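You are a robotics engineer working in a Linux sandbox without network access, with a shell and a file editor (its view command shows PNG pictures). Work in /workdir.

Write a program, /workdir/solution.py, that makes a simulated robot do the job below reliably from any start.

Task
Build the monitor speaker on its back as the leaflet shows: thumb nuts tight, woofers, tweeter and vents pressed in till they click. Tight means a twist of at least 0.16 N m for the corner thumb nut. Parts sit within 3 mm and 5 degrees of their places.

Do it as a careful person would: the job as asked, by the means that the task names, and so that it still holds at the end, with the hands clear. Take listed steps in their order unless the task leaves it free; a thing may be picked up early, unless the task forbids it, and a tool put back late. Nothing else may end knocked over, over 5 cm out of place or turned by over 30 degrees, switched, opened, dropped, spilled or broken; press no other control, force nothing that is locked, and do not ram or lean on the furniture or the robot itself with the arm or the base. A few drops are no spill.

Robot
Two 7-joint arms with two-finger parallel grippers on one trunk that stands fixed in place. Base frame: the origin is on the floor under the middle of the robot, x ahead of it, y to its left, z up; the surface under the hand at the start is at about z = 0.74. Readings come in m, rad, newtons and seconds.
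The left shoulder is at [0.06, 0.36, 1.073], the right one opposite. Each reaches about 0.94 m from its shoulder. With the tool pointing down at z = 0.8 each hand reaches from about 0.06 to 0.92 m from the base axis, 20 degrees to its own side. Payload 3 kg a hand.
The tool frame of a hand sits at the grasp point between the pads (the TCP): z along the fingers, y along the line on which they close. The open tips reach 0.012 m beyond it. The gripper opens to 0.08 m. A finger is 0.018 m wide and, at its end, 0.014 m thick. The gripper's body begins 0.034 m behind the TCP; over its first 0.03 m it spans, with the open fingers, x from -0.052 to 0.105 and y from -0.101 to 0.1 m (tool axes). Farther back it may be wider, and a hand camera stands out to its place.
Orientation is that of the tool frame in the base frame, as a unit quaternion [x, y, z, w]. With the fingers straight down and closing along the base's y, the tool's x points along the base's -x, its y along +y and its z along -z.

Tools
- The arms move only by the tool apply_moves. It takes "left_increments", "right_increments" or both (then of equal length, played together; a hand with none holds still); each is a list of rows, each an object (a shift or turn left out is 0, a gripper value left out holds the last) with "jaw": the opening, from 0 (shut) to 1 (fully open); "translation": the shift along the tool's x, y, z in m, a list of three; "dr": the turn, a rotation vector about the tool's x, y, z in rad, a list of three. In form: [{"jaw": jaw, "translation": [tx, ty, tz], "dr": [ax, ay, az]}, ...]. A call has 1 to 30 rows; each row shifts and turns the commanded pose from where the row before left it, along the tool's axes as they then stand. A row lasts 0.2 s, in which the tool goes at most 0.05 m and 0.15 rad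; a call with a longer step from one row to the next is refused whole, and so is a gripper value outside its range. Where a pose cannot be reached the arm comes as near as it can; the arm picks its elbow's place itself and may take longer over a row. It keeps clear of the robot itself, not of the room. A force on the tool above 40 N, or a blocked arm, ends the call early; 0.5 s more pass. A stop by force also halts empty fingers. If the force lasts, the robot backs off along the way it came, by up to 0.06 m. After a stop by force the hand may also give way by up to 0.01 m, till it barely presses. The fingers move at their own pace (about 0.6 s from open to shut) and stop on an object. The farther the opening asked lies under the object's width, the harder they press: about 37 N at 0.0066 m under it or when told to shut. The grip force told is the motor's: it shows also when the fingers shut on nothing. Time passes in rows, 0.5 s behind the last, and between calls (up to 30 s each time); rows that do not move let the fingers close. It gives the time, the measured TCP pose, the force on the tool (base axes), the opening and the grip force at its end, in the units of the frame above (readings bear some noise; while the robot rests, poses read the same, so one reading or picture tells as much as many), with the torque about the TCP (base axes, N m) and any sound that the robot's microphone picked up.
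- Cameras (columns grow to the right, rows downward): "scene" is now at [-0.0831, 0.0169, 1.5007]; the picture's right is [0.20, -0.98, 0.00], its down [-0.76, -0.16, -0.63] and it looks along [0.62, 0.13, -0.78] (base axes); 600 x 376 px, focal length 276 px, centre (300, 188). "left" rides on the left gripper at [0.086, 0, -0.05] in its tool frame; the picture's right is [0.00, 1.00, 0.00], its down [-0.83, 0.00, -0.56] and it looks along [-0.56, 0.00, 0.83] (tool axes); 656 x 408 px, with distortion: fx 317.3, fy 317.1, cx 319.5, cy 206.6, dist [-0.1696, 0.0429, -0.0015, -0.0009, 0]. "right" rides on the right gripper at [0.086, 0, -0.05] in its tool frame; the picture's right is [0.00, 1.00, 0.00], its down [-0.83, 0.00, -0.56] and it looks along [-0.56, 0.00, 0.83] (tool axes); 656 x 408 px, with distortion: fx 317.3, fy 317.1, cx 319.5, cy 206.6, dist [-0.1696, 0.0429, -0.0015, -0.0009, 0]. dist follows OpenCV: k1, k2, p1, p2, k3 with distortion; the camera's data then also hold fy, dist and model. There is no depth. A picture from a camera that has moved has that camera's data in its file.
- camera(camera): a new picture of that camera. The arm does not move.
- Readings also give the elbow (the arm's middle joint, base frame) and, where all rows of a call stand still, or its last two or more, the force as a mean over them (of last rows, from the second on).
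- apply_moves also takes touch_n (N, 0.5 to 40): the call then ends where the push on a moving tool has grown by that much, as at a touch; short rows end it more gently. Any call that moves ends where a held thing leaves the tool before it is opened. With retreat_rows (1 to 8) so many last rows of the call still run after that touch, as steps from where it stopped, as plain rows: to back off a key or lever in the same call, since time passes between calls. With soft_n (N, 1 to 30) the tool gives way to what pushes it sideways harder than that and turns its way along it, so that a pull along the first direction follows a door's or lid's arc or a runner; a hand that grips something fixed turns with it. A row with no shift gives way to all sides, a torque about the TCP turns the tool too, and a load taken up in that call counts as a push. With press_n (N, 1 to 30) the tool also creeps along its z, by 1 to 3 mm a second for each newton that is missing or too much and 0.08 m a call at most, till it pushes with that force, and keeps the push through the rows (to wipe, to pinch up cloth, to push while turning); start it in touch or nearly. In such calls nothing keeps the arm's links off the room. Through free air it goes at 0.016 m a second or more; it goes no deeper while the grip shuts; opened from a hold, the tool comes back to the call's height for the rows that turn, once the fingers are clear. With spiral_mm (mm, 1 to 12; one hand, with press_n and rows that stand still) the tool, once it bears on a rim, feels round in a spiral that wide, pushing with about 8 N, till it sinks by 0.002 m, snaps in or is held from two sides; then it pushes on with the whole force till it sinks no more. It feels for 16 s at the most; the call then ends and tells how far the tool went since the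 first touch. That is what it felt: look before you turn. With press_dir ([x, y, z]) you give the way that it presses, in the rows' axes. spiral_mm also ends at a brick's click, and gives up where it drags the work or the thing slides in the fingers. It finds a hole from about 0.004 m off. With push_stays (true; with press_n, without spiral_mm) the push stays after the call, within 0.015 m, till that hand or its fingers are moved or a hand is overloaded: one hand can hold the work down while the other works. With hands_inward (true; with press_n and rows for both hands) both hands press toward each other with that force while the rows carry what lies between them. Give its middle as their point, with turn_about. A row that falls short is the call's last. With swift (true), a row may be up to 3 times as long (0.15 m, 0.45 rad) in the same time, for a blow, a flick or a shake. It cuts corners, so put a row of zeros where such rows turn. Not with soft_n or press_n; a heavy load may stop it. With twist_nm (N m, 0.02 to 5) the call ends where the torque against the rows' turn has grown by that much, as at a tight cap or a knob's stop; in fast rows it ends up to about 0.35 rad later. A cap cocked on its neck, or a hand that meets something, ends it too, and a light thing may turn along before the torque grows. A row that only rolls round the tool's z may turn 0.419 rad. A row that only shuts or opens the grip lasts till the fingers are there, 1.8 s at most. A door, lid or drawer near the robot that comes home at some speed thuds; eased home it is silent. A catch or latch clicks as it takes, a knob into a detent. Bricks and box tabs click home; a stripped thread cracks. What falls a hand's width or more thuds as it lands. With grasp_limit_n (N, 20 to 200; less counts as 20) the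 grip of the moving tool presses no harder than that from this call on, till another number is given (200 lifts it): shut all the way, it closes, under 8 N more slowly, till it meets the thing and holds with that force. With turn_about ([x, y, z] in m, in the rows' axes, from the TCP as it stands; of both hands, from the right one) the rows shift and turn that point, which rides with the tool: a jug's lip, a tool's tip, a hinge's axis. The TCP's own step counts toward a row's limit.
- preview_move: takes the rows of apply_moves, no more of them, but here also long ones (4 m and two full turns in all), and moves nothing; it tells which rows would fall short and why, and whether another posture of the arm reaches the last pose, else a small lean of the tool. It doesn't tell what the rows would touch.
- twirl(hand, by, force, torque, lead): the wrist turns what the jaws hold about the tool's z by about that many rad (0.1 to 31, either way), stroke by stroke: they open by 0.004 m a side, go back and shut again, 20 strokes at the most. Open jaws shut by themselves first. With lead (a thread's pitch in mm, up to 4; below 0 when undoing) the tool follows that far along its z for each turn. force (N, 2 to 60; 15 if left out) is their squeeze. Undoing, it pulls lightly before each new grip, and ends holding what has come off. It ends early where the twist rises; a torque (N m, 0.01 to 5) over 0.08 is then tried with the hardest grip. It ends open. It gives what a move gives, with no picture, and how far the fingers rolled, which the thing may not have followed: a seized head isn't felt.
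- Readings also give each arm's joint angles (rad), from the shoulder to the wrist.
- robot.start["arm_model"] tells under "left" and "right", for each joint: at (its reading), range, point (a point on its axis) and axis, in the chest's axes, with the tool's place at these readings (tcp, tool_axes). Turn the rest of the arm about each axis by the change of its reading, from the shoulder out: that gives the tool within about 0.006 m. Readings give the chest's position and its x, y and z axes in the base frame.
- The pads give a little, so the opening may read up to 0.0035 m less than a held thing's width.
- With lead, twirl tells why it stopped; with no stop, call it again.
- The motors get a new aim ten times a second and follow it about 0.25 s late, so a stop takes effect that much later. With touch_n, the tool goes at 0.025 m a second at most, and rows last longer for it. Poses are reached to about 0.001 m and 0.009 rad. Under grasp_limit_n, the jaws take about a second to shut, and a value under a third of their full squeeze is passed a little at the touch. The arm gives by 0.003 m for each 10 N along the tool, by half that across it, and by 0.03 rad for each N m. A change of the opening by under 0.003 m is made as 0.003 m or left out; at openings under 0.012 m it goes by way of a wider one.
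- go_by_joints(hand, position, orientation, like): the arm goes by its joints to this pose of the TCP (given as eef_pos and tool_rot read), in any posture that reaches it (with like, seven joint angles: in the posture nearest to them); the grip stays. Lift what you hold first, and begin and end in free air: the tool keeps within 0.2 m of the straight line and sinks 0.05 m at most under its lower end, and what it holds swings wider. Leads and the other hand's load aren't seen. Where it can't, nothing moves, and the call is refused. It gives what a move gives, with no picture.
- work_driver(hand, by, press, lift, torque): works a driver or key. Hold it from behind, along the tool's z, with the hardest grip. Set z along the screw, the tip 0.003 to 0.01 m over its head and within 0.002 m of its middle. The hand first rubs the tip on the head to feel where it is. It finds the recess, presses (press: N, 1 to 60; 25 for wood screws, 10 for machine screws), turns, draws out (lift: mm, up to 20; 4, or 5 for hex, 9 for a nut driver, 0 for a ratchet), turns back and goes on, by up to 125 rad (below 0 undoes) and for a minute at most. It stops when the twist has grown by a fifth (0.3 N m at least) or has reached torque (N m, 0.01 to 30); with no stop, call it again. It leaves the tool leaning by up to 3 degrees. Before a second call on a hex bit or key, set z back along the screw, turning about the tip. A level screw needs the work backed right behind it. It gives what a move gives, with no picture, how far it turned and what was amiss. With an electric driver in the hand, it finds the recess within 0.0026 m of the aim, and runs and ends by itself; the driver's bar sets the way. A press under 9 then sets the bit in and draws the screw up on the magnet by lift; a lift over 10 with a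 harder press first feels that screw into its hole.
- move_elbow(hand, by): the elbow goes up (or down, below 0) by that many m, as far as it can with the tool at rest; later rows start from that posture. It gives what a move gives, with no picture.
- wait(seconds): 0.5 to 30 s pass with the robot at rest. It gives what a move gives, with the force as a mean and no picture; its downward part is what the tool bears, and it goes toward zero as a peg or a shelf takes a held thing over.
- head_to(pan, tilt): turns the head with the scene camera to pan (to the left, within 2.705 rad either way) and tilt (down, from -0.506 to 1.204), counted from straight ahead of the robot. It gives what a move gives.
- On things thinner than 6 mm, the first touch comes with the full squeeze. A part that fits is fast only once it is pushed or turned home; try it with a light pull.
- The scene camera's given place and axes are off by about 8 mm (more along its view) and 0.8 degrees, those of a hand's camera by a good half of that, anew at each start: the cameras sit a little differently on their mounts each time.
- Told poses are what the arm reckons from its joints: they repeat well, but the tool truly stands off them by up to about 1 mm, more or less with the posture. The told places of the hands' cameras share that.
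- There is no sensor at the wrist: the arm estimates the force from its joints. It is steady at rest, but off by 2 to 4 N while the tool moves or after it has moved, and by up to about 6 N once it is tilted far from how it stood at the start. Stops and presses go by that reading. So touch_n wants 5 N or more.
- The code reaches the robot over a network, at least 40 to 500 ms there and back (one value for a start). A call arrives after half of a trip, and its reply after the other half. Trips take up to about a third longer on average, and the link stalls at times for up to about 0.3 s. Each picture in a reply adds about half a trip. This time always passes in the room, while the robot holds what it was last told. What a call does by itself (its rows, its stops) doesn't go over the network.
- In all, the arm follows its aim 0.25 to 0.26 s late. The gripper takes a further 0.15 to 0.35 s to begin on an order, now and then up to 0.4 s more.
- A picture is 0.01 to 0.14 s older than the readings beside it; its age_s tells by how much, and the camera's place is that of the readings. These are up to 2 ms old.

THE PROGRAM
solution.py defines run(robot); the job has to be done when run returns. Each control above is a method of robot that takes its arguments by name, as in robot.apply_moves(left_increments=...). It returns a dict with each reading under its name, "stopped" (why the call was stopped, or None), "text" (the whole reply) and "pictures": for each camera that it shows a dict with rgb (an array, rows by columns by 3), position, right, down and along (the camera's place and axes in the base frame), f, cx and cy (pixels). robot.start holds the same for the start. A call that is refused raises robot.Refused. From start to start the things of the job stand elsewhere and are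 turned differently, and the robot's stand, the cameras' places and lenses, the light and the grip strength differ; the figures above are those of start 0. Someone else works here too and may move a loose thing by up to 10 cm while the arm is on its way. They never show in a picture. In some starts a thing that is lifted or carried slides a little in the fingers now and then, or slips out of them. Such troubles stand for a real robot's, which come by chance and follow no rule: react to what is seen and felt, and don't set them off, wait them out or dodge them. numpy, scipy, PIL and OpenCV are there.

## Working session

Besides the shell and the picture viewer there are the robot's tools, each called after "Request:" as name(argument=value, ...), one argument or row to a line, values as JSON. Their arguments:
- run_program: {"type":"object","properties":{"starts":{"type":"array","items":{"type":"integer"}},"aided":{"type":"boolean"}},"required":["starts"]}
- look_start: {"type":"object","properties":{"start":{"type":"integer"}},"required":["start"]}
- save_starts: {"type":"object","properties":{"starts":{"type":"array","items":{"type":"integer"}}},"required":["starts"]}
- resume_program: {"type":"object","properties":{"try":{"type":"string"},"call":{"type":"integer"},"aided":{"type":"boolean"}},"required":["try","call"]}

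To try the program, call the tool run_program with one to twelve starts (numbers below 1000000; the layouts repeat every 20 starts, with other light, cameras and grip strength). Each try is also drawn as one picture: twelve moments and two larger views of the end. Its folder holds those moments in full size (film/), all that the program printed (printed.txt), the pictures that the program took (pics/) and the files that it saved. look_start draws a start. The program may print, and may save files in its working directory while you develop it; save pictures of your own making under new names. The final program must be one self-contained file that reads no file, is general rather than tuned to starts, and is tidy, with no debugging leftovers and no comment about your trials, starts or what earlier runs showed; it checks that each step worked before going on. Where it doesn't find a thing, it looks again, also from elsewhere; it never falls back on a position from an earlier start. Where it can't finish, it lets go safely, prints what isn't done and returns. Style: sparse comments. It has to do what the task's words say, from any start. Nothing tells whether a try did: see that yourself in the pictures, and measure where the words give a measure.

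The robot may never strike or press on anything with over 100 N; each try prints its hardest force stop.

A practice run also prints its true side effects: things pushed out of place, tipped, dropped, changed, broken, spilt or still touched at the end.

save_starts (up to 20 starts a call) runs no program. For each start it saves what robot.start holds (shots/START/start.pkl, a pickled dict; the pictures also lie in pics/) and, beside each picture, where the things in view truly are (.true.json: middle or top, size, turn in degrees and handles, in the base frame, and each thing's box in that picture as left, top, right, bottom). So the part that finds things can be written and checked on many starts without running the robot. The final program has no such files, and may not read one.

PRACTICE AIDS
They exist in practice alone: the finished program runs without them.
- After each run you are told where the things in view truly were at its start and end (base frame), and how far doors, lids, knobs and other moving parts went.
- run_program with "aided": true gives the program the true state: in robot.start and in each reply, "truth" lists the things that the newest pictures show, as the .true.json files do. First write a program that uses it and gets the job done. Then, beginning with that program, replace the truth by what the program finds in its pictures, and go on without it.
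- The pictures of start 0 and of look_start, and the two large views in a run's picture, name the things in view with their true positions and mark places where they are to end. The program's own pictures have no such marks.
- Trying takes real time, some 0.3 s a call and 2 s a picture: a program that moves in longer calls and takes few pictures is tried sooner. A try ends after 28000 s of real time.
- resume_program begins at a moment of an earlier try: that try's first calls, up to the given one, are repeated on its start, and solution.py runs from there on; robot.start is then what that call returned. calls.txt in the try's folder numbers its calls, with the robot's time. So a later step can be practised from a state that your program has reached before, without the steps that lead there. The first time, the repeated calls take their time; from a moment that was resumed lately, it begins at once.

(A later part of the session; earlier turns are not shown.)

```bash
cd /workdir && ls && wc -l src/*.py
```

```text
__pycache__
base0.py
build.sh
dbg.py
dev_collect.py
dev_common.py
dev_r.py
dev_x1.py
dev_x2.py
dump.py
fix0.pkl
lib.py
mont.py
pfit.py
pics
runs
shots
show.py
solution.py
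src
start0
t_b1.py
t_c1.py
t_cal.py
t_cal2.py
t_f1.py
t_f2.py
t_fr.py
t_fr2.py
t_j1.py
t_k1.py
t_k2.py
t_l1.py
t_l2.py
t_l3.py
t_o1.py
t_p1.py
t_p2.py
t_p3.py
t_reach.py
v
vis0.py
   86 src/a_geom.py
  354 src/b_vision.py
  321 src/c_parts.py
  126 src/d_find.py
  183 src/e_arm.py
  233 src/f_bench.py
  339 src/g_job.py
 1642 total
```

```bash
cd /workdir && cat src/a_geom.py src/c_parts.py
```

```text
"""Builds the monitor speaker on its back, step by step as the leaflet shows."""
from functools import cached_property

import cv2
import numpy as np
from scipy.spatial.transform import Rotation

DEG = np.pi / 180
MM = 1e-3
UP = np.array([0.0, 0.0, 1.0])
DOWN = np.diag([-1.0, 1.0, -1.0])
TABLE = 0.74


# ---------------------------------------------------------------- geometry

def rot(vector):
    return cv2.Rodrigues(np.asarray(vector, float))[0]


def rotvec(R):
    return Rotation.from_matrix(R).as_rotvec()


def rz(angle):
    return rot([0, 0, angle])


def pose(p=(0, 0, 0), R=None):
    T = np.eye(4)
    T[:3, 3] = p
    if R is not None:
        T[:3, :3] = R
    return T


def flat(x, y, z, yaw=0.0):
    return pose([x, y, z], rz(yaw))


def inv(T):
    return pose(-T[:3, :3].T @ T[:3, 3], T[:3, :3].T)


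def apply(T, points):
    return np.asarray(points, float) @ T[:3, :3].T + T[:3, 3]


def nudge(T, step):
    """T shifted and turned along its own axes."""
    return T @ pose(step[:3], rot(step[3:]))


def shifted(T, by):
    return pose(T[:3, 3] + by, T[:3, :3])


def raised(T, height):
    return shifted(T, height * UP)


def offset(a, b):
    """The shift and the turn that lead from pose a to pose b, along a's axes."""
    step = inv(a) @ b
    return np.r_[step[:3, 3], rotvec(step[:3, :3])]


def tilt_of(T):
    return np.arccos(np.clip(abs(T[2, 2]), 0, 1))


def yaw_of(T):
    return np.arctan2(T[1, 0], T[0, 0])


def wrap(angle, period=2 * np.pi):
    return (angle + period / 2) % period - period / 2


def norm(v):
    return float(np.linalg.norm(v))


def unit(v):
    v = np.asarray(v, float)
    return v / np.maximum(np.linalg.norm(v, axis=-1, keepdims=True), 1e-12)


# ---------------------------------------------------------------- parts

CORNERS = [(a, b) for a in (-1, 1) for b in (-1, 1)]
BAFFLE_REST = TABLE + 23 * MM
FLOOR, POST_TOP, STUD_TOP, FACE = 14, 84, 105, 93
GREEN = np.array([1, -0.4, 0.3])
YELLOW = np.array([-0.8, -0.2, 0.3])
ORANGE = np.array([-1, 0, 0.5])


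def spot(x=0, y=0, z=0, yaw=0):
    """A pose from millimetres and degrees."""
    return flat(x * MM, y * MM, z * MM, yaw * DEG)


class Grip:
    """Where the tool sits on a part, how wide the part is there and how wide the fingers come."""

    def __init__(self, T, width, opening):
        self.T, self.width, self.opening = T, width * MM, opening * MM

    def at(self, T):
        return Grip(T, self.width / MM, self.opening / MM)


def from_above(width, opening, z, yaws=range(0, 360, 15), x=0, frame=np.eye(4)):
    return [Grip(frame @ spot(x, 0, z, yaw) @ pose(R=DOWN), width, opening) for yaw in yaws]


def top_edges(solid, eye, colour, crease, spacing):
    edges = box_edges(solid, eye, colour, crease, spacing)
    return edges[edges[:, 2] > solid.T[2, 3] + solid.half[2] - 1e-5]


def beyond(x, y, half_x, half_y):
    return np.maximum(np.abs(x) - half_x, np.abs(y) - half_y)


def between(value, low, high):
    return (low <= value) & (value <= high)


class Part:
    """Sizes are in mm about the middle of the part's underside.

    Its signs pair regions, seen from above at its level, with the tints that they have or lack.
    It meets its seat when it is rim above it, and is swayed (mm, mm, degrees) to find the way in."""
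    rest, turns, least = spot(), range(0, 180, 10), 0.7
    symmetry, hover = (0, 180), 45
    force, squeeze_to = 200, 0
    in_hand = (4, 1, 4, 1, 6, 2)

    @property
    def body(self):
        return self.solids

    @cached_property
    def points(self):
        return np.vstack([solid.surface() for solid in self.body])


class Round(Part):
    turns, symmetry = [0], range(0, 360, 15)
    in_hand = (4, 0.5, 4, 1, 6, 0)
    sway = (1, 1, 0)


class Frame(Part):
    name, radius, least = 'speaker frame', 0.13, 0.48
    base = box(-114.7, 114.7, -59.7, 59.7, 0, FLOOR)
    posts = [piece for a, b in CORNERS for piece in (
        box(a * 99.5, a * 108.5, b * 44.4, b * 54.5, FLOOR, POST_TOP),
        box(a * 94.4, a * 100.5, b * 39.3, b * 45.4, FLOOR, POST_TOP),
        box(a * 94.4, a * 99, b * 52.7, b * 54.5, FLOOR, POST_TOP),
        box(a * 107.7, a * 109.5, b * 39.3, b * 44, FLOOR, POST_TOP))]
    studs = [drum(2.85, POST_TOP, STUD_TOP - 0.5, 104 * a, 49 * b) for a, b in CORNERS]
    pins = [drum(2.4, FLOOR, 21.4, 17 * a, 28 * a) for a in (-1, 1)]
    ridges = [ridge for a, b in CORNERS for ridge in (
        box(63 * a - 17.7, 63 * a + 17.7, 31.6 * b - 1.95, 31.6 * b + 1.95, FLOOR, 18),
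        box(63 * a + 28 * b - 1.95, 63 * a + 28 * b + 1.95, -17.7, 17.7, FLOOR, 18))]
    solids = posts + studs
    body = [base] + studs + [box(a * 94, a * 110, b * 39, b * 55, FLOOR, POST_TOP) for a, b in CORNERS]
    level, turns = FLOOR, range(0, 180, 5)

    def signs(self, x, y):
        out = beyond(x, y, 115, 60)
        return [(out < -20, 'slate', True), (between(out, -12, 0), 'slate', True),
                (between(out, 2, 14), 'slate', False)]

    def edges(self, eye):
        return np.vstack([box_edges(self.base, eye, DARK, spacing=6)]
                         + [box_edges(ridge, eye, DARK, spacing=8) for ridge in self.ridges]
                         + [drum_edges(pin, eye, LIGHT, n=12) for pin in self.pins]
                         + [drum_edges(stud, eye, ANY, n=10) for stud in self.studs]
                         + [top_edges(post, eye, ANY, ANY, 3) for post in self.posts]
                         + [box_edges(post, eye, ANY, spacing=7) for post in self.posts])


class Crossover(Part):
    name, radius, level = 'crossover board', 0.045, 2
    solids = [box(-25, 25, -36, 36, 0, 1.5), drum(11.4, 0, 20.3), drum(13.4, 18.3, 20.3),
              drum(4.8, 0, 11.8, -13, 26), drum(4.8, 0, 11.8, 13, -26)]
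    grips = from_above(26, 44, 22, (90, 270)) + from_above(26, 44, 25, (0, 180))
    rim, sway = 7.5, (0.9, 0.9, 1)

    def signs(self, x, y):
        out, r = beyond(x, y, 25, 36), np.hypot(x, y)
        return [((out < 0) & (r > 18), 'green', True), (r < 10, 'green', False),
                (between(out, 2, 10), 'green', False)]

    def edges(self, eye):
        coil = ring(13.4, 20.3, np.array([-0.5, 1, 0]))
        return np.vstack([box_edges(self.solids[0], eye, GREEN, spacing=3), coil[coil[:, 6:8] @ eye[:2] < 0]]
                         + [ring(2.75, 1.5, -GREEN, 17 * a, 28 * a, 12) for a in (-1, 1)]
                         + [drum_edges(cap, eye, YELLOW, n=12) for cap in self.solids[3:]])


class Pad(Part):
    name, radius, level, least = 'damping pad', 0.037, 28, 0.6
    solids = [box(-22, 22, -26, 26, 2, 28)]
    body = [box(-24, 24, -28, 28, 0, 30)]
    grips = from_above(48, 68, 24, (90, 270)) + from_above(56, 76, 24, (0, 180))
    squeeze_to, in_hand = 0.8, (3, 0.3, 2, 0.3, 4, 0.5)

    def signs(self, x, y):
        out = beyond(x, y, 24, 28)
        return [(out < -10, 'felt', True), (between(out, -8, 0), 'felt', True),
                (between(out, 2, 10), 'felt', False), (between(out, 12, 22), 'felt', False)]

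    def edges(self, eye):
        return box_edges(self.body[0], eye, ANY, spacing=3, rounding=4)


class Board(Part):
    grips, hover = from_above(6, 24, 65, (0, 180)), 115
    rim, sway, in_hand = 70, (0.4, 1.2, 0.3), (8, 0.2, 8, 0.1, 8, 0.1)

    def __init__(self, name, half):
        self.name, self.radius = name, half * MM
        self.solids = [box(-half, half, -3, 3, 0, 70)]

    def edges(self, eye):
        return box_edges(self.solids[0], eye, ANY, ANY, 3, 1)


class Rack(Part):
    """With the boards that stand in its slots."""
    name, radius, level, turns, least = 'board rack', 0.12, 26, range(0, 180, 5), 0.5
    slots = [spot(0, 45, 8), spot(0, 0, 8), spot(-58, -45, 8), spot(58, -45, 8)]
    body = [box(-105, 105, -59.5, 59.5, 0, 26)]

    def __init__(self, boards):
        self.solids = ([box(-105, 105, -59.5, 59.5, 0, 8)]
                       + [box(-105, 105, y + 3.8 * s, y + 11.4 * s, 8, 25.5) for y in (-45, 0, 45) for s in (-1, 1)]
                       + [board.solids[0].moved(slot) for board, slot in boards])

    def signs(self, x, y):
        out = beyond(x, y, 105, 60)
        return [(out < -20, 'wood', True), (between(out, -12, 0), 'wood', True),
                (between(out, 4, 30), 'wood', False)]

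    def edges(self, eye):
        return np.vstack([box_edges(solid, eye, ANY, ANY, 8) for solid in self.solids])


class Leaflet(Part):
    """It leans back from its front edge."""
    name, radius, level, turns = 'leaflet', 0.22, 0, range(-4, 5)
    solids = [box(-4, 2, -218, 218, 0, 310).moved(pose(R=rot([0, 26 * DEG, 0]))), box(0, 250, -250, 250, 0, 2)]

    def signs(self, x, y):
        return [(beyond(x, y, 2, 208) < 0, 'step', True), (beyond(x - 50, y, 35, 200) < 0, 'print', True),
                (beyond(x, np.abs(y) - 230, 2, 16) < 0, 'step', False)]


class Baffle(Part):
    """Its origin is in its face. It is held by the web between two of its holes."""
    name, radius, level, turns, rest = 'front baffle', 0.13, 23, range(0, 180, 5), spot(z=23)
    solids = [box(-115, 115, -60, 60, -9, 0)]
    grips, hover = from_above(26, 36, 3, (90, 270), 25.5) + from_above(26, 36, 3, (90, 270), -25.5), 110
    rim, sway, in_hand = 21, (1, 1, 0.3), (4, 2, 4, 2, 6, 4)

    def signs(self, x, y):
        out, r = beyond(x, y, 115, 60), np.hypot(np.abs(x) - 62, y)
        return [((out < 0) & (r > 30) & (np.abs(x) > 20), 'cream', True), (r < 25, 'cream', False),
                (between(out, 2, 12), 'cream', False)]

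    def edges(self, eye):
        rows = [ring(3.55, 0, DARK, 104 * a, 49 * b, 12) for a, b in CORNERS]
        rows.append(ring(17.05, 0, DARK))
        for s in (-1, 1):
            rows += [ring(27.05, 0, DARK, x=62 * s, n=48), ring(11.57, 0, DARK, y=36 * s, n=24),
                     segment([-112, 60 * s, 0], [112, 60 * s, 0], [0, s, 0], LIGHT, 8),
                     segment([115 * s, -57, 0], [115 * s, 57, 0], [s, 0, 0], LIGHT, 8)]
        return np.vstack(rows)


class Nut(Round):
    name, radius, level = 'thumb nut', 0.012, 13.5
    solids = [drum(11.2, 0, 13.2)]
    grips = from_above(22, 38, 15.5)
    rim, start, pitch = 10.5, 4.5, 0.8

    def signs(self, x, y):
        r = np.hypot(x, y)
        return [(r < 2.5, 'pit', True), (between(r, 5, 9), 'steel', True), (between(r, 18, 24), 'bare', True)]

    def edges(self, eye):
        rim = drum_edges(self.solids[0], eye, ANY, ANY)
        return np.vstack([rim[rim[:, 2] > 13 * MM], ring(3.1, 13.75, DARK, n=16)])


class Tweeter(Round):
    """Like the vents and woofers, it is pushed home on its flange by fingertips so far apart."""
    name, radius, level = 'tweeter', 0.018, 23
    solids = [drum(17.8, 16.2, 22.9), drum(13.5, 0, 16.2)]
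    grips = from_above(35.5, 52, 25)
    rim, top, apart = 16.2, 23, 22

    def signs(self, x, y):
        r = np.hypot(x, y)
        return [(between(r, 11, 17), 'black', True), (between(r, 20, 28), 'black', False)]

    def edges(self, eye):
        return drum_edges(self.solids[0], eye, DARK, n=40)


class Woofer(Round):
    name, radius, level = 'woofer', 0.03, 36
    solids = [drum(29, 29.7, 36), drum(18, 0, 29.7)]
    grips = from_above(58, 76, 38)
    rim, top, apart = 29.7, 37.5, 48

    def signs(self, x, y):
        r = np.hypot(x, y)
        return [(between(r, 8, 19), 'wood', True), (between(r, 22, 28), 'black', True)]

    def edges(self, eye):
        return np.vstack([drum_edges(drum(29, 29.7, 37), eye, DARK, n=48), ring(20.63, 36.1, ORANGE, n=48)])


class Vent(Round):
    name, radius = 'bass vent', 0.02
    solids = [drum(12.1, 30, 37.7), drum(8.2, 0, 30)]
    grips = from_above(24, 42, 39)
    rim, top, apart = 30, 38, 10

    def edges(self, eye):
        tube = drum_edges(self.solids[1], eye, DARK, n=24)
        edges = np.vstack([tube[tube[:, 2] < 29.9 * MM], drum_edges(self.solids[0], eye, DARK)])
        behind = edges[:, :3] + 3 * (edges[:, :3] - eye)
        return edges[~np.any([solid.hides(behind, eye, -0.8 * MM) for solid in self.solids], 0)]


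class LyingVent(Vent):
    """It is taken by its tube. Only the first grip leaves the flange free for the other hand."""
    level, turns = 12, range(0, 360, 15)
    rest = pose([0, 0, 11 * MM], rot([0, 82.5 * DEG, 0])) @ spot(z=-19)
    grips = from_above(16, 34, 14.5, (0, 180), -11, inv(rest))
    in_hand = (3, 0.5, 3, 0, 5, 2)

    def signs(self, x, y):
        out = np.minimum(beyond(x, y, 19, 8), beyond(x - 15, y, 4, 12))
        return [(out < 0, 'black', True), (between(out, 2, 6), 'black', False),
                (between(out, 8, 14), 'black', False)]


LEAFLET, FRAME, CROSSOVER, PAD, BAFFLE = Leaflet(), Frame(), Crossover(), Pad(), Baffle()
LONG_BOARD, SHORT_BOARD = Board('long side board', 98), Board('short side board', 43.5)
NUT, TWEETER, VENT, LYING_VENT, WOOFER = Nut(), Tweeter(), Vent(), LyingVent(), Woofer()


class Seat:
    """A part's place on the frame."""

    def __init__(self, part, *place):
        self.part, self.T = part, spot(*place)


STEPS = [[Seat(CROSSOVER, 0, 0, FLOOR)],
         [Seat(PAD, 63 * s, 0, FLOOR) for s in (-1, 1)],
         [Seat(LONG_BOARD, 0, 49 * s, FLOOR) for s in (-1, 1)],
         [Seat(SHORT_BOARD, 104 * s, 0, FLOOR, 90) for s in (-1, 1)],
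         [Seat(BAFFLE, 0, 0, FACE)],
         [Seat(NUT, 104 * a, 49 * b, FACE) for a, b in CORNERS],
         [Seat(TWEETER, 0, 0, FACE - TWEETER.rim)],
         [Seat(VENT, 0, 36 * s, FACE - VENT.rim) for s in (-1, 1)],
         [Seat(WOOFER, 62 * s, 0, FACE - WOOFER.rim) for s in (-1, 1)]]


class Speaker(Part):
    """The frame with the seats filled so far. Once the baffle is on, it is known by that."""
    name, radius, turns = FRAME.name, FRAME.radius, FRAME.turns

    def __init__(self, filled=()):
        self.filled = list(filled)
        self.closed = any(seat.part is BAFFLE for seat in filled)
        self.added = [solid.moved(seat.T) for seat in filled for solid in seat.part.solids]
        self.solids = FRAME.solids + self.added
        self.level, self.least = (FACE, 0.6) if self.closed else (FLOOR, FRAME.least)

    @property
    def body(self):
        return FRAME.body + self.added

    def signs(self, x, y):
        if self.closed:
            return BAFFLE.signs(x, y)
        return [(beyond(x, y, 115, 60) < 0, 'bare', False), FRAME.signs(x, y)[2]] if self.filled else FRAME.signs(x, y)

    def edges(self, eye):
        if not self.closed:
            return FRAME.edges(eye)
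        edges = BAFFLE.edges(eye)
        edges[:, 2] += FACE * MM
        for solid in self.added:
            if solid.round:
                edges = edges[solid.distance(edges[:, :3]) > 1.5 * MM]
        return edges
```

```bash
cd /workdir && cat src/e_arm.py src/f_bench.py
```

```text
# ---------------------------------------------------------------- arms

class Trouble(Exception):
    """A step went wrong."""


def upright(p, yaw, lean=(0, 0, 0)):
    """Tool pose with the fingers down, turned by yaw and then leaned (base axes)."""
    return pose(p, rot(lean) @ rz(yaw) @ DOWN)


def yaw_and_lean(T):
    axis = np.cross(-UP, T[:3, 2])
    lean = unit(axis) * np.arctan2(norm(axis), -T[2, 2])
    return yaw_of(rot(-lean) @ T[:3, :3] @ DOWN), lean


def rows_through(poses):
    steps = [offset(a, b) for a, b in zip(poses, poses[1:])]
    return [{'translation': step[:3].tolist(), 'dr': step[3:].tolist()} for step in steps]


def swaying(sway, n, grow=1.0):
    """Small offsets of the tool that sweep the play of a part over its seat, from and to rest."""
    k = np.arange(1, n + 1)
    size = grow * np.minimum(1, np.minimum(k, n - k) / 3)
    periods = (6.5, 6.5, 10) if sway[0] == sway[1] else (11, 6, 8.5)
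    x, y, turn = (size * a * np.sin(2 * np.pi * k / period + phase)
                  for a, period, phase in zip(sway, periods, (np.pi / 2, 0, 0)))
    return [spot(*values) for values in zip(x, y, 0 * k, turn)]


class Arm:
    REACH, INNER, WRIST, TOOL = 0.775, 0.26, 150 * DEG, 0.24

    def __init__(self, robot, readings, side):
        self.robot, self.readings, self.side = robot, readings, side
        self.sign = 1 if side == 'left' else -1
        self.shoulder = np.array([0.06, 0.36 * self.sign])
        self.home = upright([0.35, 0.5 * self.sign, 1.05], 0)
        self.lens_fix, self.white = np.eye(4), None
        self.aim = self.pose
        self.load = self.grip = None

    def read(self, name):
        return self.readings[f'{self.side}_{name}']

    @property
    def pose(self):
        return pose(self.read('eef_pos'), Rotation.from_quat(self.read('tool_rot')).as_matrix())

    @property
    def gap(self):
        return self.read('finger_gap')

    @property
    def hand(self):
        return [solid.moved(self.pose) for solid in HAND_BODY + fingers(self.gap)]

    def over(self, goal):
        return self.pose[2, 3] - goal[2, 3]

    def holds(self, grip):
        return 0.6 * grip.width < self.gap < grip.width + 3 * MM and self.read('finger_force') > 1

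    def call(self, control, **arguments):
        try:
            reply = getattr(self.robot, control)(**arguments)
        except self.robot.Refused as refusal:
            raise Trouble(f'{control} was refused: {refusal}')
        self.readings.update(reply)
        if self.load:
            self.load.T = self.pose @ inv(self.grip.T)
            if not self.holds(self.grip):
                lost, self.load, self.aim = self.load, None, self.pose
                lost.T = flat(*lost.p[:2], TABLE, yaw_of(lost.T)) @ lost.part.rest
                raise Trouble(f'the {lost.part.name} slipped out of the fingers')
        return reply

    def play(self, rows, **options):
        return self.call('apply_moves', **{self.side + '_increments': rows}, **options)

    def look(self):
        picture = self.call('camera', camera=self.side)['pictures'][self.side]
        return View(picture, self.lens_fix, self.pose, self.gap, self.white)

    def wrist_point(self, T):
        return T[:2, 3] - self.TOOL * T[:2, 2]

    def stretch(self, T):
        return norm(self.wrist_point(T) - self.shoulder) + 0.09 * tilt_of(T) ** 2

    def wrist(self, p, yaw):
        """The last joint's turn away from the middle of its range."""
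        d = p[:2] - self.shoulder
        return wrap(yaw - np.arctan2(d[1], d[0]) + self.sign * 45 * DEG)

    def strain(self, T):
        """Small where the pose is easy for the arm, infinite where it is out of reach."""
        stretch, wrist = self.stretch(T), abs(self.wrist(T[:3, 3], yaw_and_lean(T)[0]))
        if not self.INNER < stretch < self.REACH or wrist > self.WRIST:
            return np.inf
        return (wrist / self.WRIST) ** 2 + ramp(stretch, 0.68, self.REACH) + ramp(stretch, 0.32, self.INNER)

    def path(self, start, goal, step):
        """Poses from start to goal, turning the way round that the wrist allows."""
        (yaw0, lean0), (yaw1, lean1) = yaw_and_lean(start), yaw_and_lean(goal)
        p0, p1 = start[:3, 3], goal[:3, 3]
        turn = wrap(yaw1 - yaw0)
        if abs(turn) > 0.3 or norm(p1 - p0) > 0.05:
            swing = wrap(self.wrist(p0, 0) - self.wrist(p1, 0))
            turn = self.wrist(p1, yaw1) - self.wrist(p0, yaw0) + swing
        angle = abs(turn) + norm(lean1 - lean0)
        n = int(np.ceil(max(norm(p1 - p0) / step, angle / min(0.14, 10 * step), 1)))
        return [upright(p0 + t * (p1 - p0), yaw0 + t * turn, lean0 + t * (lean1 - lean0))
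                for t in np.arange(1, n + 1) / n]

    def move(self, *goals, step=0.045, opening=None, **options):
        """Goes through the goals, and tells whether it got there without a stop."""
        poses = [self.aim]
        for goal in goals:
            poses += self.path(poses[-1], goal, step)
        rows = rows_through(poses)
        if opening is not None:
            rows[0]['jaw'] = min(opening / 0.08, 1)
        for i in range(0, len(rows), 30):
            stopped = self.play(rows[i:i + 30], **options)['stopped']
            if stopped:
                break
        off = offset(poses[-1], self.pose)
        arrived = not stopped and norm(off[:3]) < 5 * MM and norm(off[3:]) < 0.03
        self.aim = poses[-1] if arrived else self.pose
        return arrived

    def go(self, goal, **options):
        """The force reading is rough while the arm moves, so one stop is not yet an obstacle."""
        if not self.move(goal, **options) and not self.move(goal, **{**options, 'touch_n': 9}):
            raise Trouble(f'the {self.side} arm did not get where it was sent')

    def rise(self, height):
        self.go(raised(self.aim, height), step=0.015)

    def settle(self, goal):
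        """Goes to the goal and works off what the joints' friction leaves of the way."""
        self.go(goal, touch_n=12)
        for _ in range(3):
            off = offset(goal, self.pose)
            if norm(off[:2]) < 0.45 * MM and abs(off[5]) < 0.004:
                break
            self.aim = nudge(goal, off / 2)
            self.go(goal)

    def lower(self, goal, force=7):
        """Goes down onto the goal, or until it touches. Gives the height that is left."""
        for _ in range(3):
            before = self.over(goal)
            self.move(goal, step=0.005, touch_n=force)
            if not 2.5 * MM < self.over(goal) < before - 1 * MM:
                break
        return self.over(goal)

    def press(self, force, offsets, **options):
        reply = self.play(rows_through([np.eye(4), *offsets]), press_n=force, **options)
        self.aim = self.pose
        return reply

    def jaw(self, opening, **options):
        self.play([{'jaw': min(opening / 0.08, 1)}], **options)

    def take(self, thing, grip):
        self.jaw(grip.width * thing.part.squeeze_to, grasp_limit_n=thing.part.force)
        if not self.holds(grip):
            self.jaw(grip.opening)
            raise Trouble(f'the fingers missed the {thing.part.name}')
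        x, _, z = offset(thing.T @ grip.T, self.pose)[:3]
        self.load, self.grip = thing, grip.at(nudge(grip.T, [x, 0, z, 0, 0, 0]))

    def release(self):
        thing, self.load = self.load, None
        self.jaw(self.grip.width + 10 * MM)
        return thing


# ---------------------------------------------------------------- the table and what lies on it

SAFE = 0.93
SURVEY = ((0.43, 0.36, 1.03), (0.62, 0.36, 1.0), (0.62, 0.09, 1.0), (0.43, 0.09, 1.03))


def overlook(x, y, z):
    return upright([x, y, z], 0, [0, 15 * DEG, 0])


def nearest(points, solids):
    return min(solid.distance(points).min() for solid in solids) if len(points) else np.inf


class Bench:
    """Keeps track of the things on the table, and moves the hands safely among them."""

    def __init__(self, robot):
        readings = dict(robot.start)
        self.arms = [Arm(robot, readings, side) for side in ('left', 'right')]
        self.speaker = self.rack = self.leaflet = None
        self.loose, self.filled = [], []
        self.clutter = self.room = np.zeros((0, 3))

    def other(self, arm):
        return self.arms[arm is self.arms[0]]

    def things(self, *but):
        return [t for t in (self.speaker, self.rack, self.leaflet, *self.loose) if t and t not in but]

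    def solids(self, *but):
        return [solid for thing in self.things(*but) for solid in thing.body]

    def points(self, *but):
        return np.vstack([apply(thing.T, thing.part.points) for thing in self.things(*but)])

    def racked(self):
        return [t for t in self.loose if t.slot is not None and all(t is not arm.load for arm in self.arms)]

    # ---- moving

    def clearance(self, T, gap, points):
        """The least distance from the hand at T to those of the points that are not below its fingertips."""
        hand = [solid.moved(T) for solid in HAND_BODY + fingers(gap)]
        bottom = min(solid.T[2, 3] - np.abs(solid.T[2, :3]) @ solid.half for solid in hand)
        if bottom < TABLE + 1 * MM:
            return 0.0
        points = points[(points[:, 2] > bottom - 0.5 * MM) & (((points - T[:3, 3]) ** 2).sum(1) < 0.19 ** 2)]
        return min(nearest(points, hand), 0.05)

    def cost(self, arm, T, gap, points):
        strain = arm.strain(T)
        clear = self.clearance(T, gap, points) if strain < np.inf else 0
        if clear < 2.5 * MM:
            return np.inf
        return strain + 5 * ramp(clear, 25 * MM, 0) ** 2 + 4 * ramp(self.clearance(T, gap, self.clutter), 8 * MM, 0)

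    def travel(self, arm, goal, opening=None, alone=True):
        """Goes up, across and gently down. Near the leaflet it draws back before it turns."""
        if alone:
            self.park(self.other(arm))
        route = [raised(T, max(0, SAFE - T[2, 3])) for T in (arm.aim, goal)]
        if self.leaflet:
            leaflet = apply(self.leaflet.T, LEAFLET.points)
            reach = arm.load.part.radius + 0.03 if arm.load else 0
            for T in arm.path(*route, 0.045)[:-1]:
                if self.clearance(T, 0.08, leaflet) < 20 * MM or self.leaflet.solids[0].distance(T[:3, 3]) < reach:
                    back = self.leaflet.p[0] - max(0.07, reach - 0.04)
                    route[1:1] = [shifted(T, [min(0, back - T[0, 3]), 0, 0]) for T in route]
                    break
        for T in route:
            if norm(offset(arm.aim, T)) > 1 * MM:
                arm.go(T, opening=opening if T is route[-1] else None)
        if goal[2, 3] < SAFE or (opening and abs(arm.gap - opening) > 2 * MM):
            arm.go(goal, opening=opening, touch_n=12)

    def park(self, arm):
        if norm(offset(arm.aim, arm.home)) > 0.02:
            self.travel(arm, arm.home, alone=False)

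    # ---- looking

    def look_round(self, shift=(0, 0)):
        views = []
        for arm in self.arms:
            for x, y, z in SURVEY:
                self.travel(arm, overlook(x + shift[0], arm.sign * y + shift[1], z), None if arm.load else 0.08)
                views.append((arm, arm.look()))
            if arm.white is None:
                arm.white = np.median([view.white for _, view in views[-len(SURVEY):]], 0)
        return views

    def begin(self):
        """Finds the baffle, learns on it how the hand cameras sit, and then finds everything else."""
        for shift in ((0, 0), (-0.05, 0.04), (-0.08, -0.04)):
            views = self.look_round(shift)
            matches = Plan([view for _, view in views]).matches(BAFFLE, 1)
            if matches and all(self.calibrate(arm, matches[0][1]) for arm in self.arms[::-1]):
                return self.study(views)
        raise Trouble('the front baffle was not found')

    def calibrate(self, arm, T):
        middle, views = T[:2, 3], []
        azimuth = np.arctan2(*(middle - arm.shoulder)[::-1])
        for turn, z, back in ((45, 0.97, 0.03), (-25, 0.89, 0), (-95, 0.96, 0.03), (-165, 0.89, 0)):
            yaw = azimuth + arm.sign * turn * DEG
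            goal = upright([*middle, z] - rz(yaw) @ [back, 0, 0], yaw)
            arm.go(goal) if views else self.travel(arm, goal)
            views.append(arm.look())
        for radius, turn in ((0.018, 4 * DEG), (0.004, 0)):
            fits = [f for f in (locate(view, BAFFLE, T, radius, turn, FREE) for view in views) if f.shows(BAFFLE)]
            if len(fits) < 3:
                return False
            lens_fix, T, error = calibrate(fits)
            for view in views:
                view.T = view.told @ lens_fix
        if error < 0.5:
            arm.lens_fix = lens_fix
        return error < 0.5

    def study(self, views):
        """Finds afresh everything that is not in a hand."""
        for arm, view in views:
            view.T, view.white = view.told @ arm.lens_fix, arm.white
        views, racked = [view for _, view in views], self.racked()
        self.loose = [arm.load for arm in self.arms if arm.load]
        if not self.leaflet:
            self.leaflet = next((Thing(LEAFLET, T) for score, T in Plan(views).matches(LEAFLET, 1) if score > 0.6), None)
        for T in Plan(views, self.solids(self.speaker, self.rack)).find(Speaker(self.filled)):
            self.speaker = Thing(Speaker(self.filled), self.same_way(T, self.speaker))
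        if not self.rack:
            racked = [Thing(part, None, slot) for part, slot in zip([LONG_BOARD] * 2 + [SHORT_BOARD] * 2, Rack.slots)]
        rack = Rack([(board.part, board.slot) for board in racked])
        for T in Plan(views, self.solids(self.rack)).find(rack):
            self.rack = Thing(rack, T)
        if self.rack:
            self.loose += [Thing(board.part, self.rack.T @ board.slot, board.slot) for board in racked]
        for part in (BAFFLE, WOOFER, CROSSOVER, PAD, TWEETER, LYING_VENT, NUT):
            count = sum(seat.part.name == part.name and seat not in self.filled for step in STEPS for seat in step)
            count -= sum(thing.part.name == part.name for thing in self.loose)
            if count > 0:
                self.loose += [Thing(part, T) for T in Plan(views, self.solids()).find(part, count)]
        self.clutter, self.room = Plan(views, self.solids()).clutter()

    def survey(self):
        self.study(self.look_round(np.random.uniform([-0.07, -0.05], [0, 0.05])))

    @staticmethod
    def same_way(T, thing):
        """The frame looks the same from both ends: this keeps the end that was its front."""
        return T @ spot(yaw=180) if thing and T[:3, 0] @ thing.T[:3, 0] < 0 else T

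    def sight(self, view, thing, solids=()):
        """Whether the view shows the thing about where it was; if so, its place is corrected."""
        inside = self.racked() if thing.slot is not None else []
        if inside:
            thing = self.rack
            thing.part = Rack([(board.part, board.slot) for board in inside])
        T, freedom = thing.T, ON_TABLE
        if thing is self.speaker:
            T, freedom = shifted(T, (TABLE - T[2, 3]) * UP), (20, 20, 1, 0, 0, 20)
        round = len(thing.part.turns) == 1
        found = locate(view, thing.part, T, 6 * MM, 0 if round else 2.5 * DEG, (20, 20, 0, 0, 0, 0) if round else freedom,
                       [*self.solids(thing, *inside), *solids])
        if found.shows(thing.part):
            thing.T = found.T
            for board in inside:
                board.T = thing.T @ board.slot
        return found.shows(thing.part)

    def look_for(self, arm, thing):
        """Seeks a thing that is not where it was: first round that place, then over the whole table."""
        inside = self.racked() if thing.slot is not None else []
        thing, views = self.rack if inside else thing, []
        for side in (-0.06, 0.06):
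            goal = overlook(np.clip(thing.p[0] - 0.03, 0.36, 0.62), np.clip(thing.p[1] + side, -0.5, 0.5), 1.0)
            if arm.strain(goal) < np.inf:
                self.travel(arm, goal)
                views.append(arm.look())
        half = [0.15 + thing.part.radius] * 2
        found = Plan(views, self.solids(thing, *inside), thing.p[:2], half).find(thing.part) if views else []
        if not found:
            return self.survey()
        thing.T = self.same_way(found[0], thing) if thing is self.speaker else found[0]
        for board in inside:
            board.T = thing.T @ board.slot

    def measure_load(self, arm, view):
        load = arm.load
        for slide, pivot in ((4 * MM, 6 * DEG), (12 * MM, 30 * DEG)):
            found = locate_held(view, load.part, load.T, arm.pose, load.part.in_hand, slide, pivot)
            if found.share > 0.55 and found.count >= 10:
                load.T, arm.grip = found.T, arm.grip.at(inv(found.T) @ arm.pose)
                return
        raise Trouble(f'the {load.part.name} does not sit in the fingers as it should')

    # ---- taking and leaving

    def pick(self, arm, thing, grip):
        """Takes the thing, or else finds out where it has gone."""
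        self.travel(arm, raised(thing.T @ grip.T, thing.part.hover * MM), grip.opening)
        if not self.sight(arm.look(), thing):
            self.look_for(arm, thing)
            return False
        goal = thing.T @ grip.T
        arm.settle(raised(goal, 20 * MM))
        if arm.lower(goal, 8) > 3 * MM:
            raise Trouble(f'the fingers met something on their way to the {thing.part.name}')
        arm.take(thing, grip)
        arm.rise(30 * MM)
        return True

    def free_place(self, arm, thing, grip, suits=lambda T: True):
        """The nearest free place on the table where this hand can set the thing down."""
        part, points = thing.part, self.points(thing)
        spots = self.room[(self.room[:, 2] > part.radius + 0.012) & between(self.room[:, 0], 0.3, 0.7), :2]
        for xy in sorted(spots, key=lambda xy: norm(xy - thing.p[:2])):
            poses = [flat(*xy, TABLE, yaw * DEG) @ part.rest for yaw in range(0, 360, 30)]
            if np.hypot(*(points[:, :2] - xy).T).min() < part.radius + 0.03:
                continue
            for T in sorted(poses, key=lambda T: arm.strain(T @ grip.T)):
                if self.cost(arm, T @ grip.T, grip.opening, points) < 4 and suits(T):
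                    return T

    def set_down(self, arm, T):
        goal = T @ arm.grip.T
        self.travel(arm, raised(goal, 30 * MM))
        arm.settle(raised(goal, 22 * MM))
        arm.lower(raised(goal, -1.5 * MM))
        arm.release().T = T
        arm.rise(40 * MM)
```

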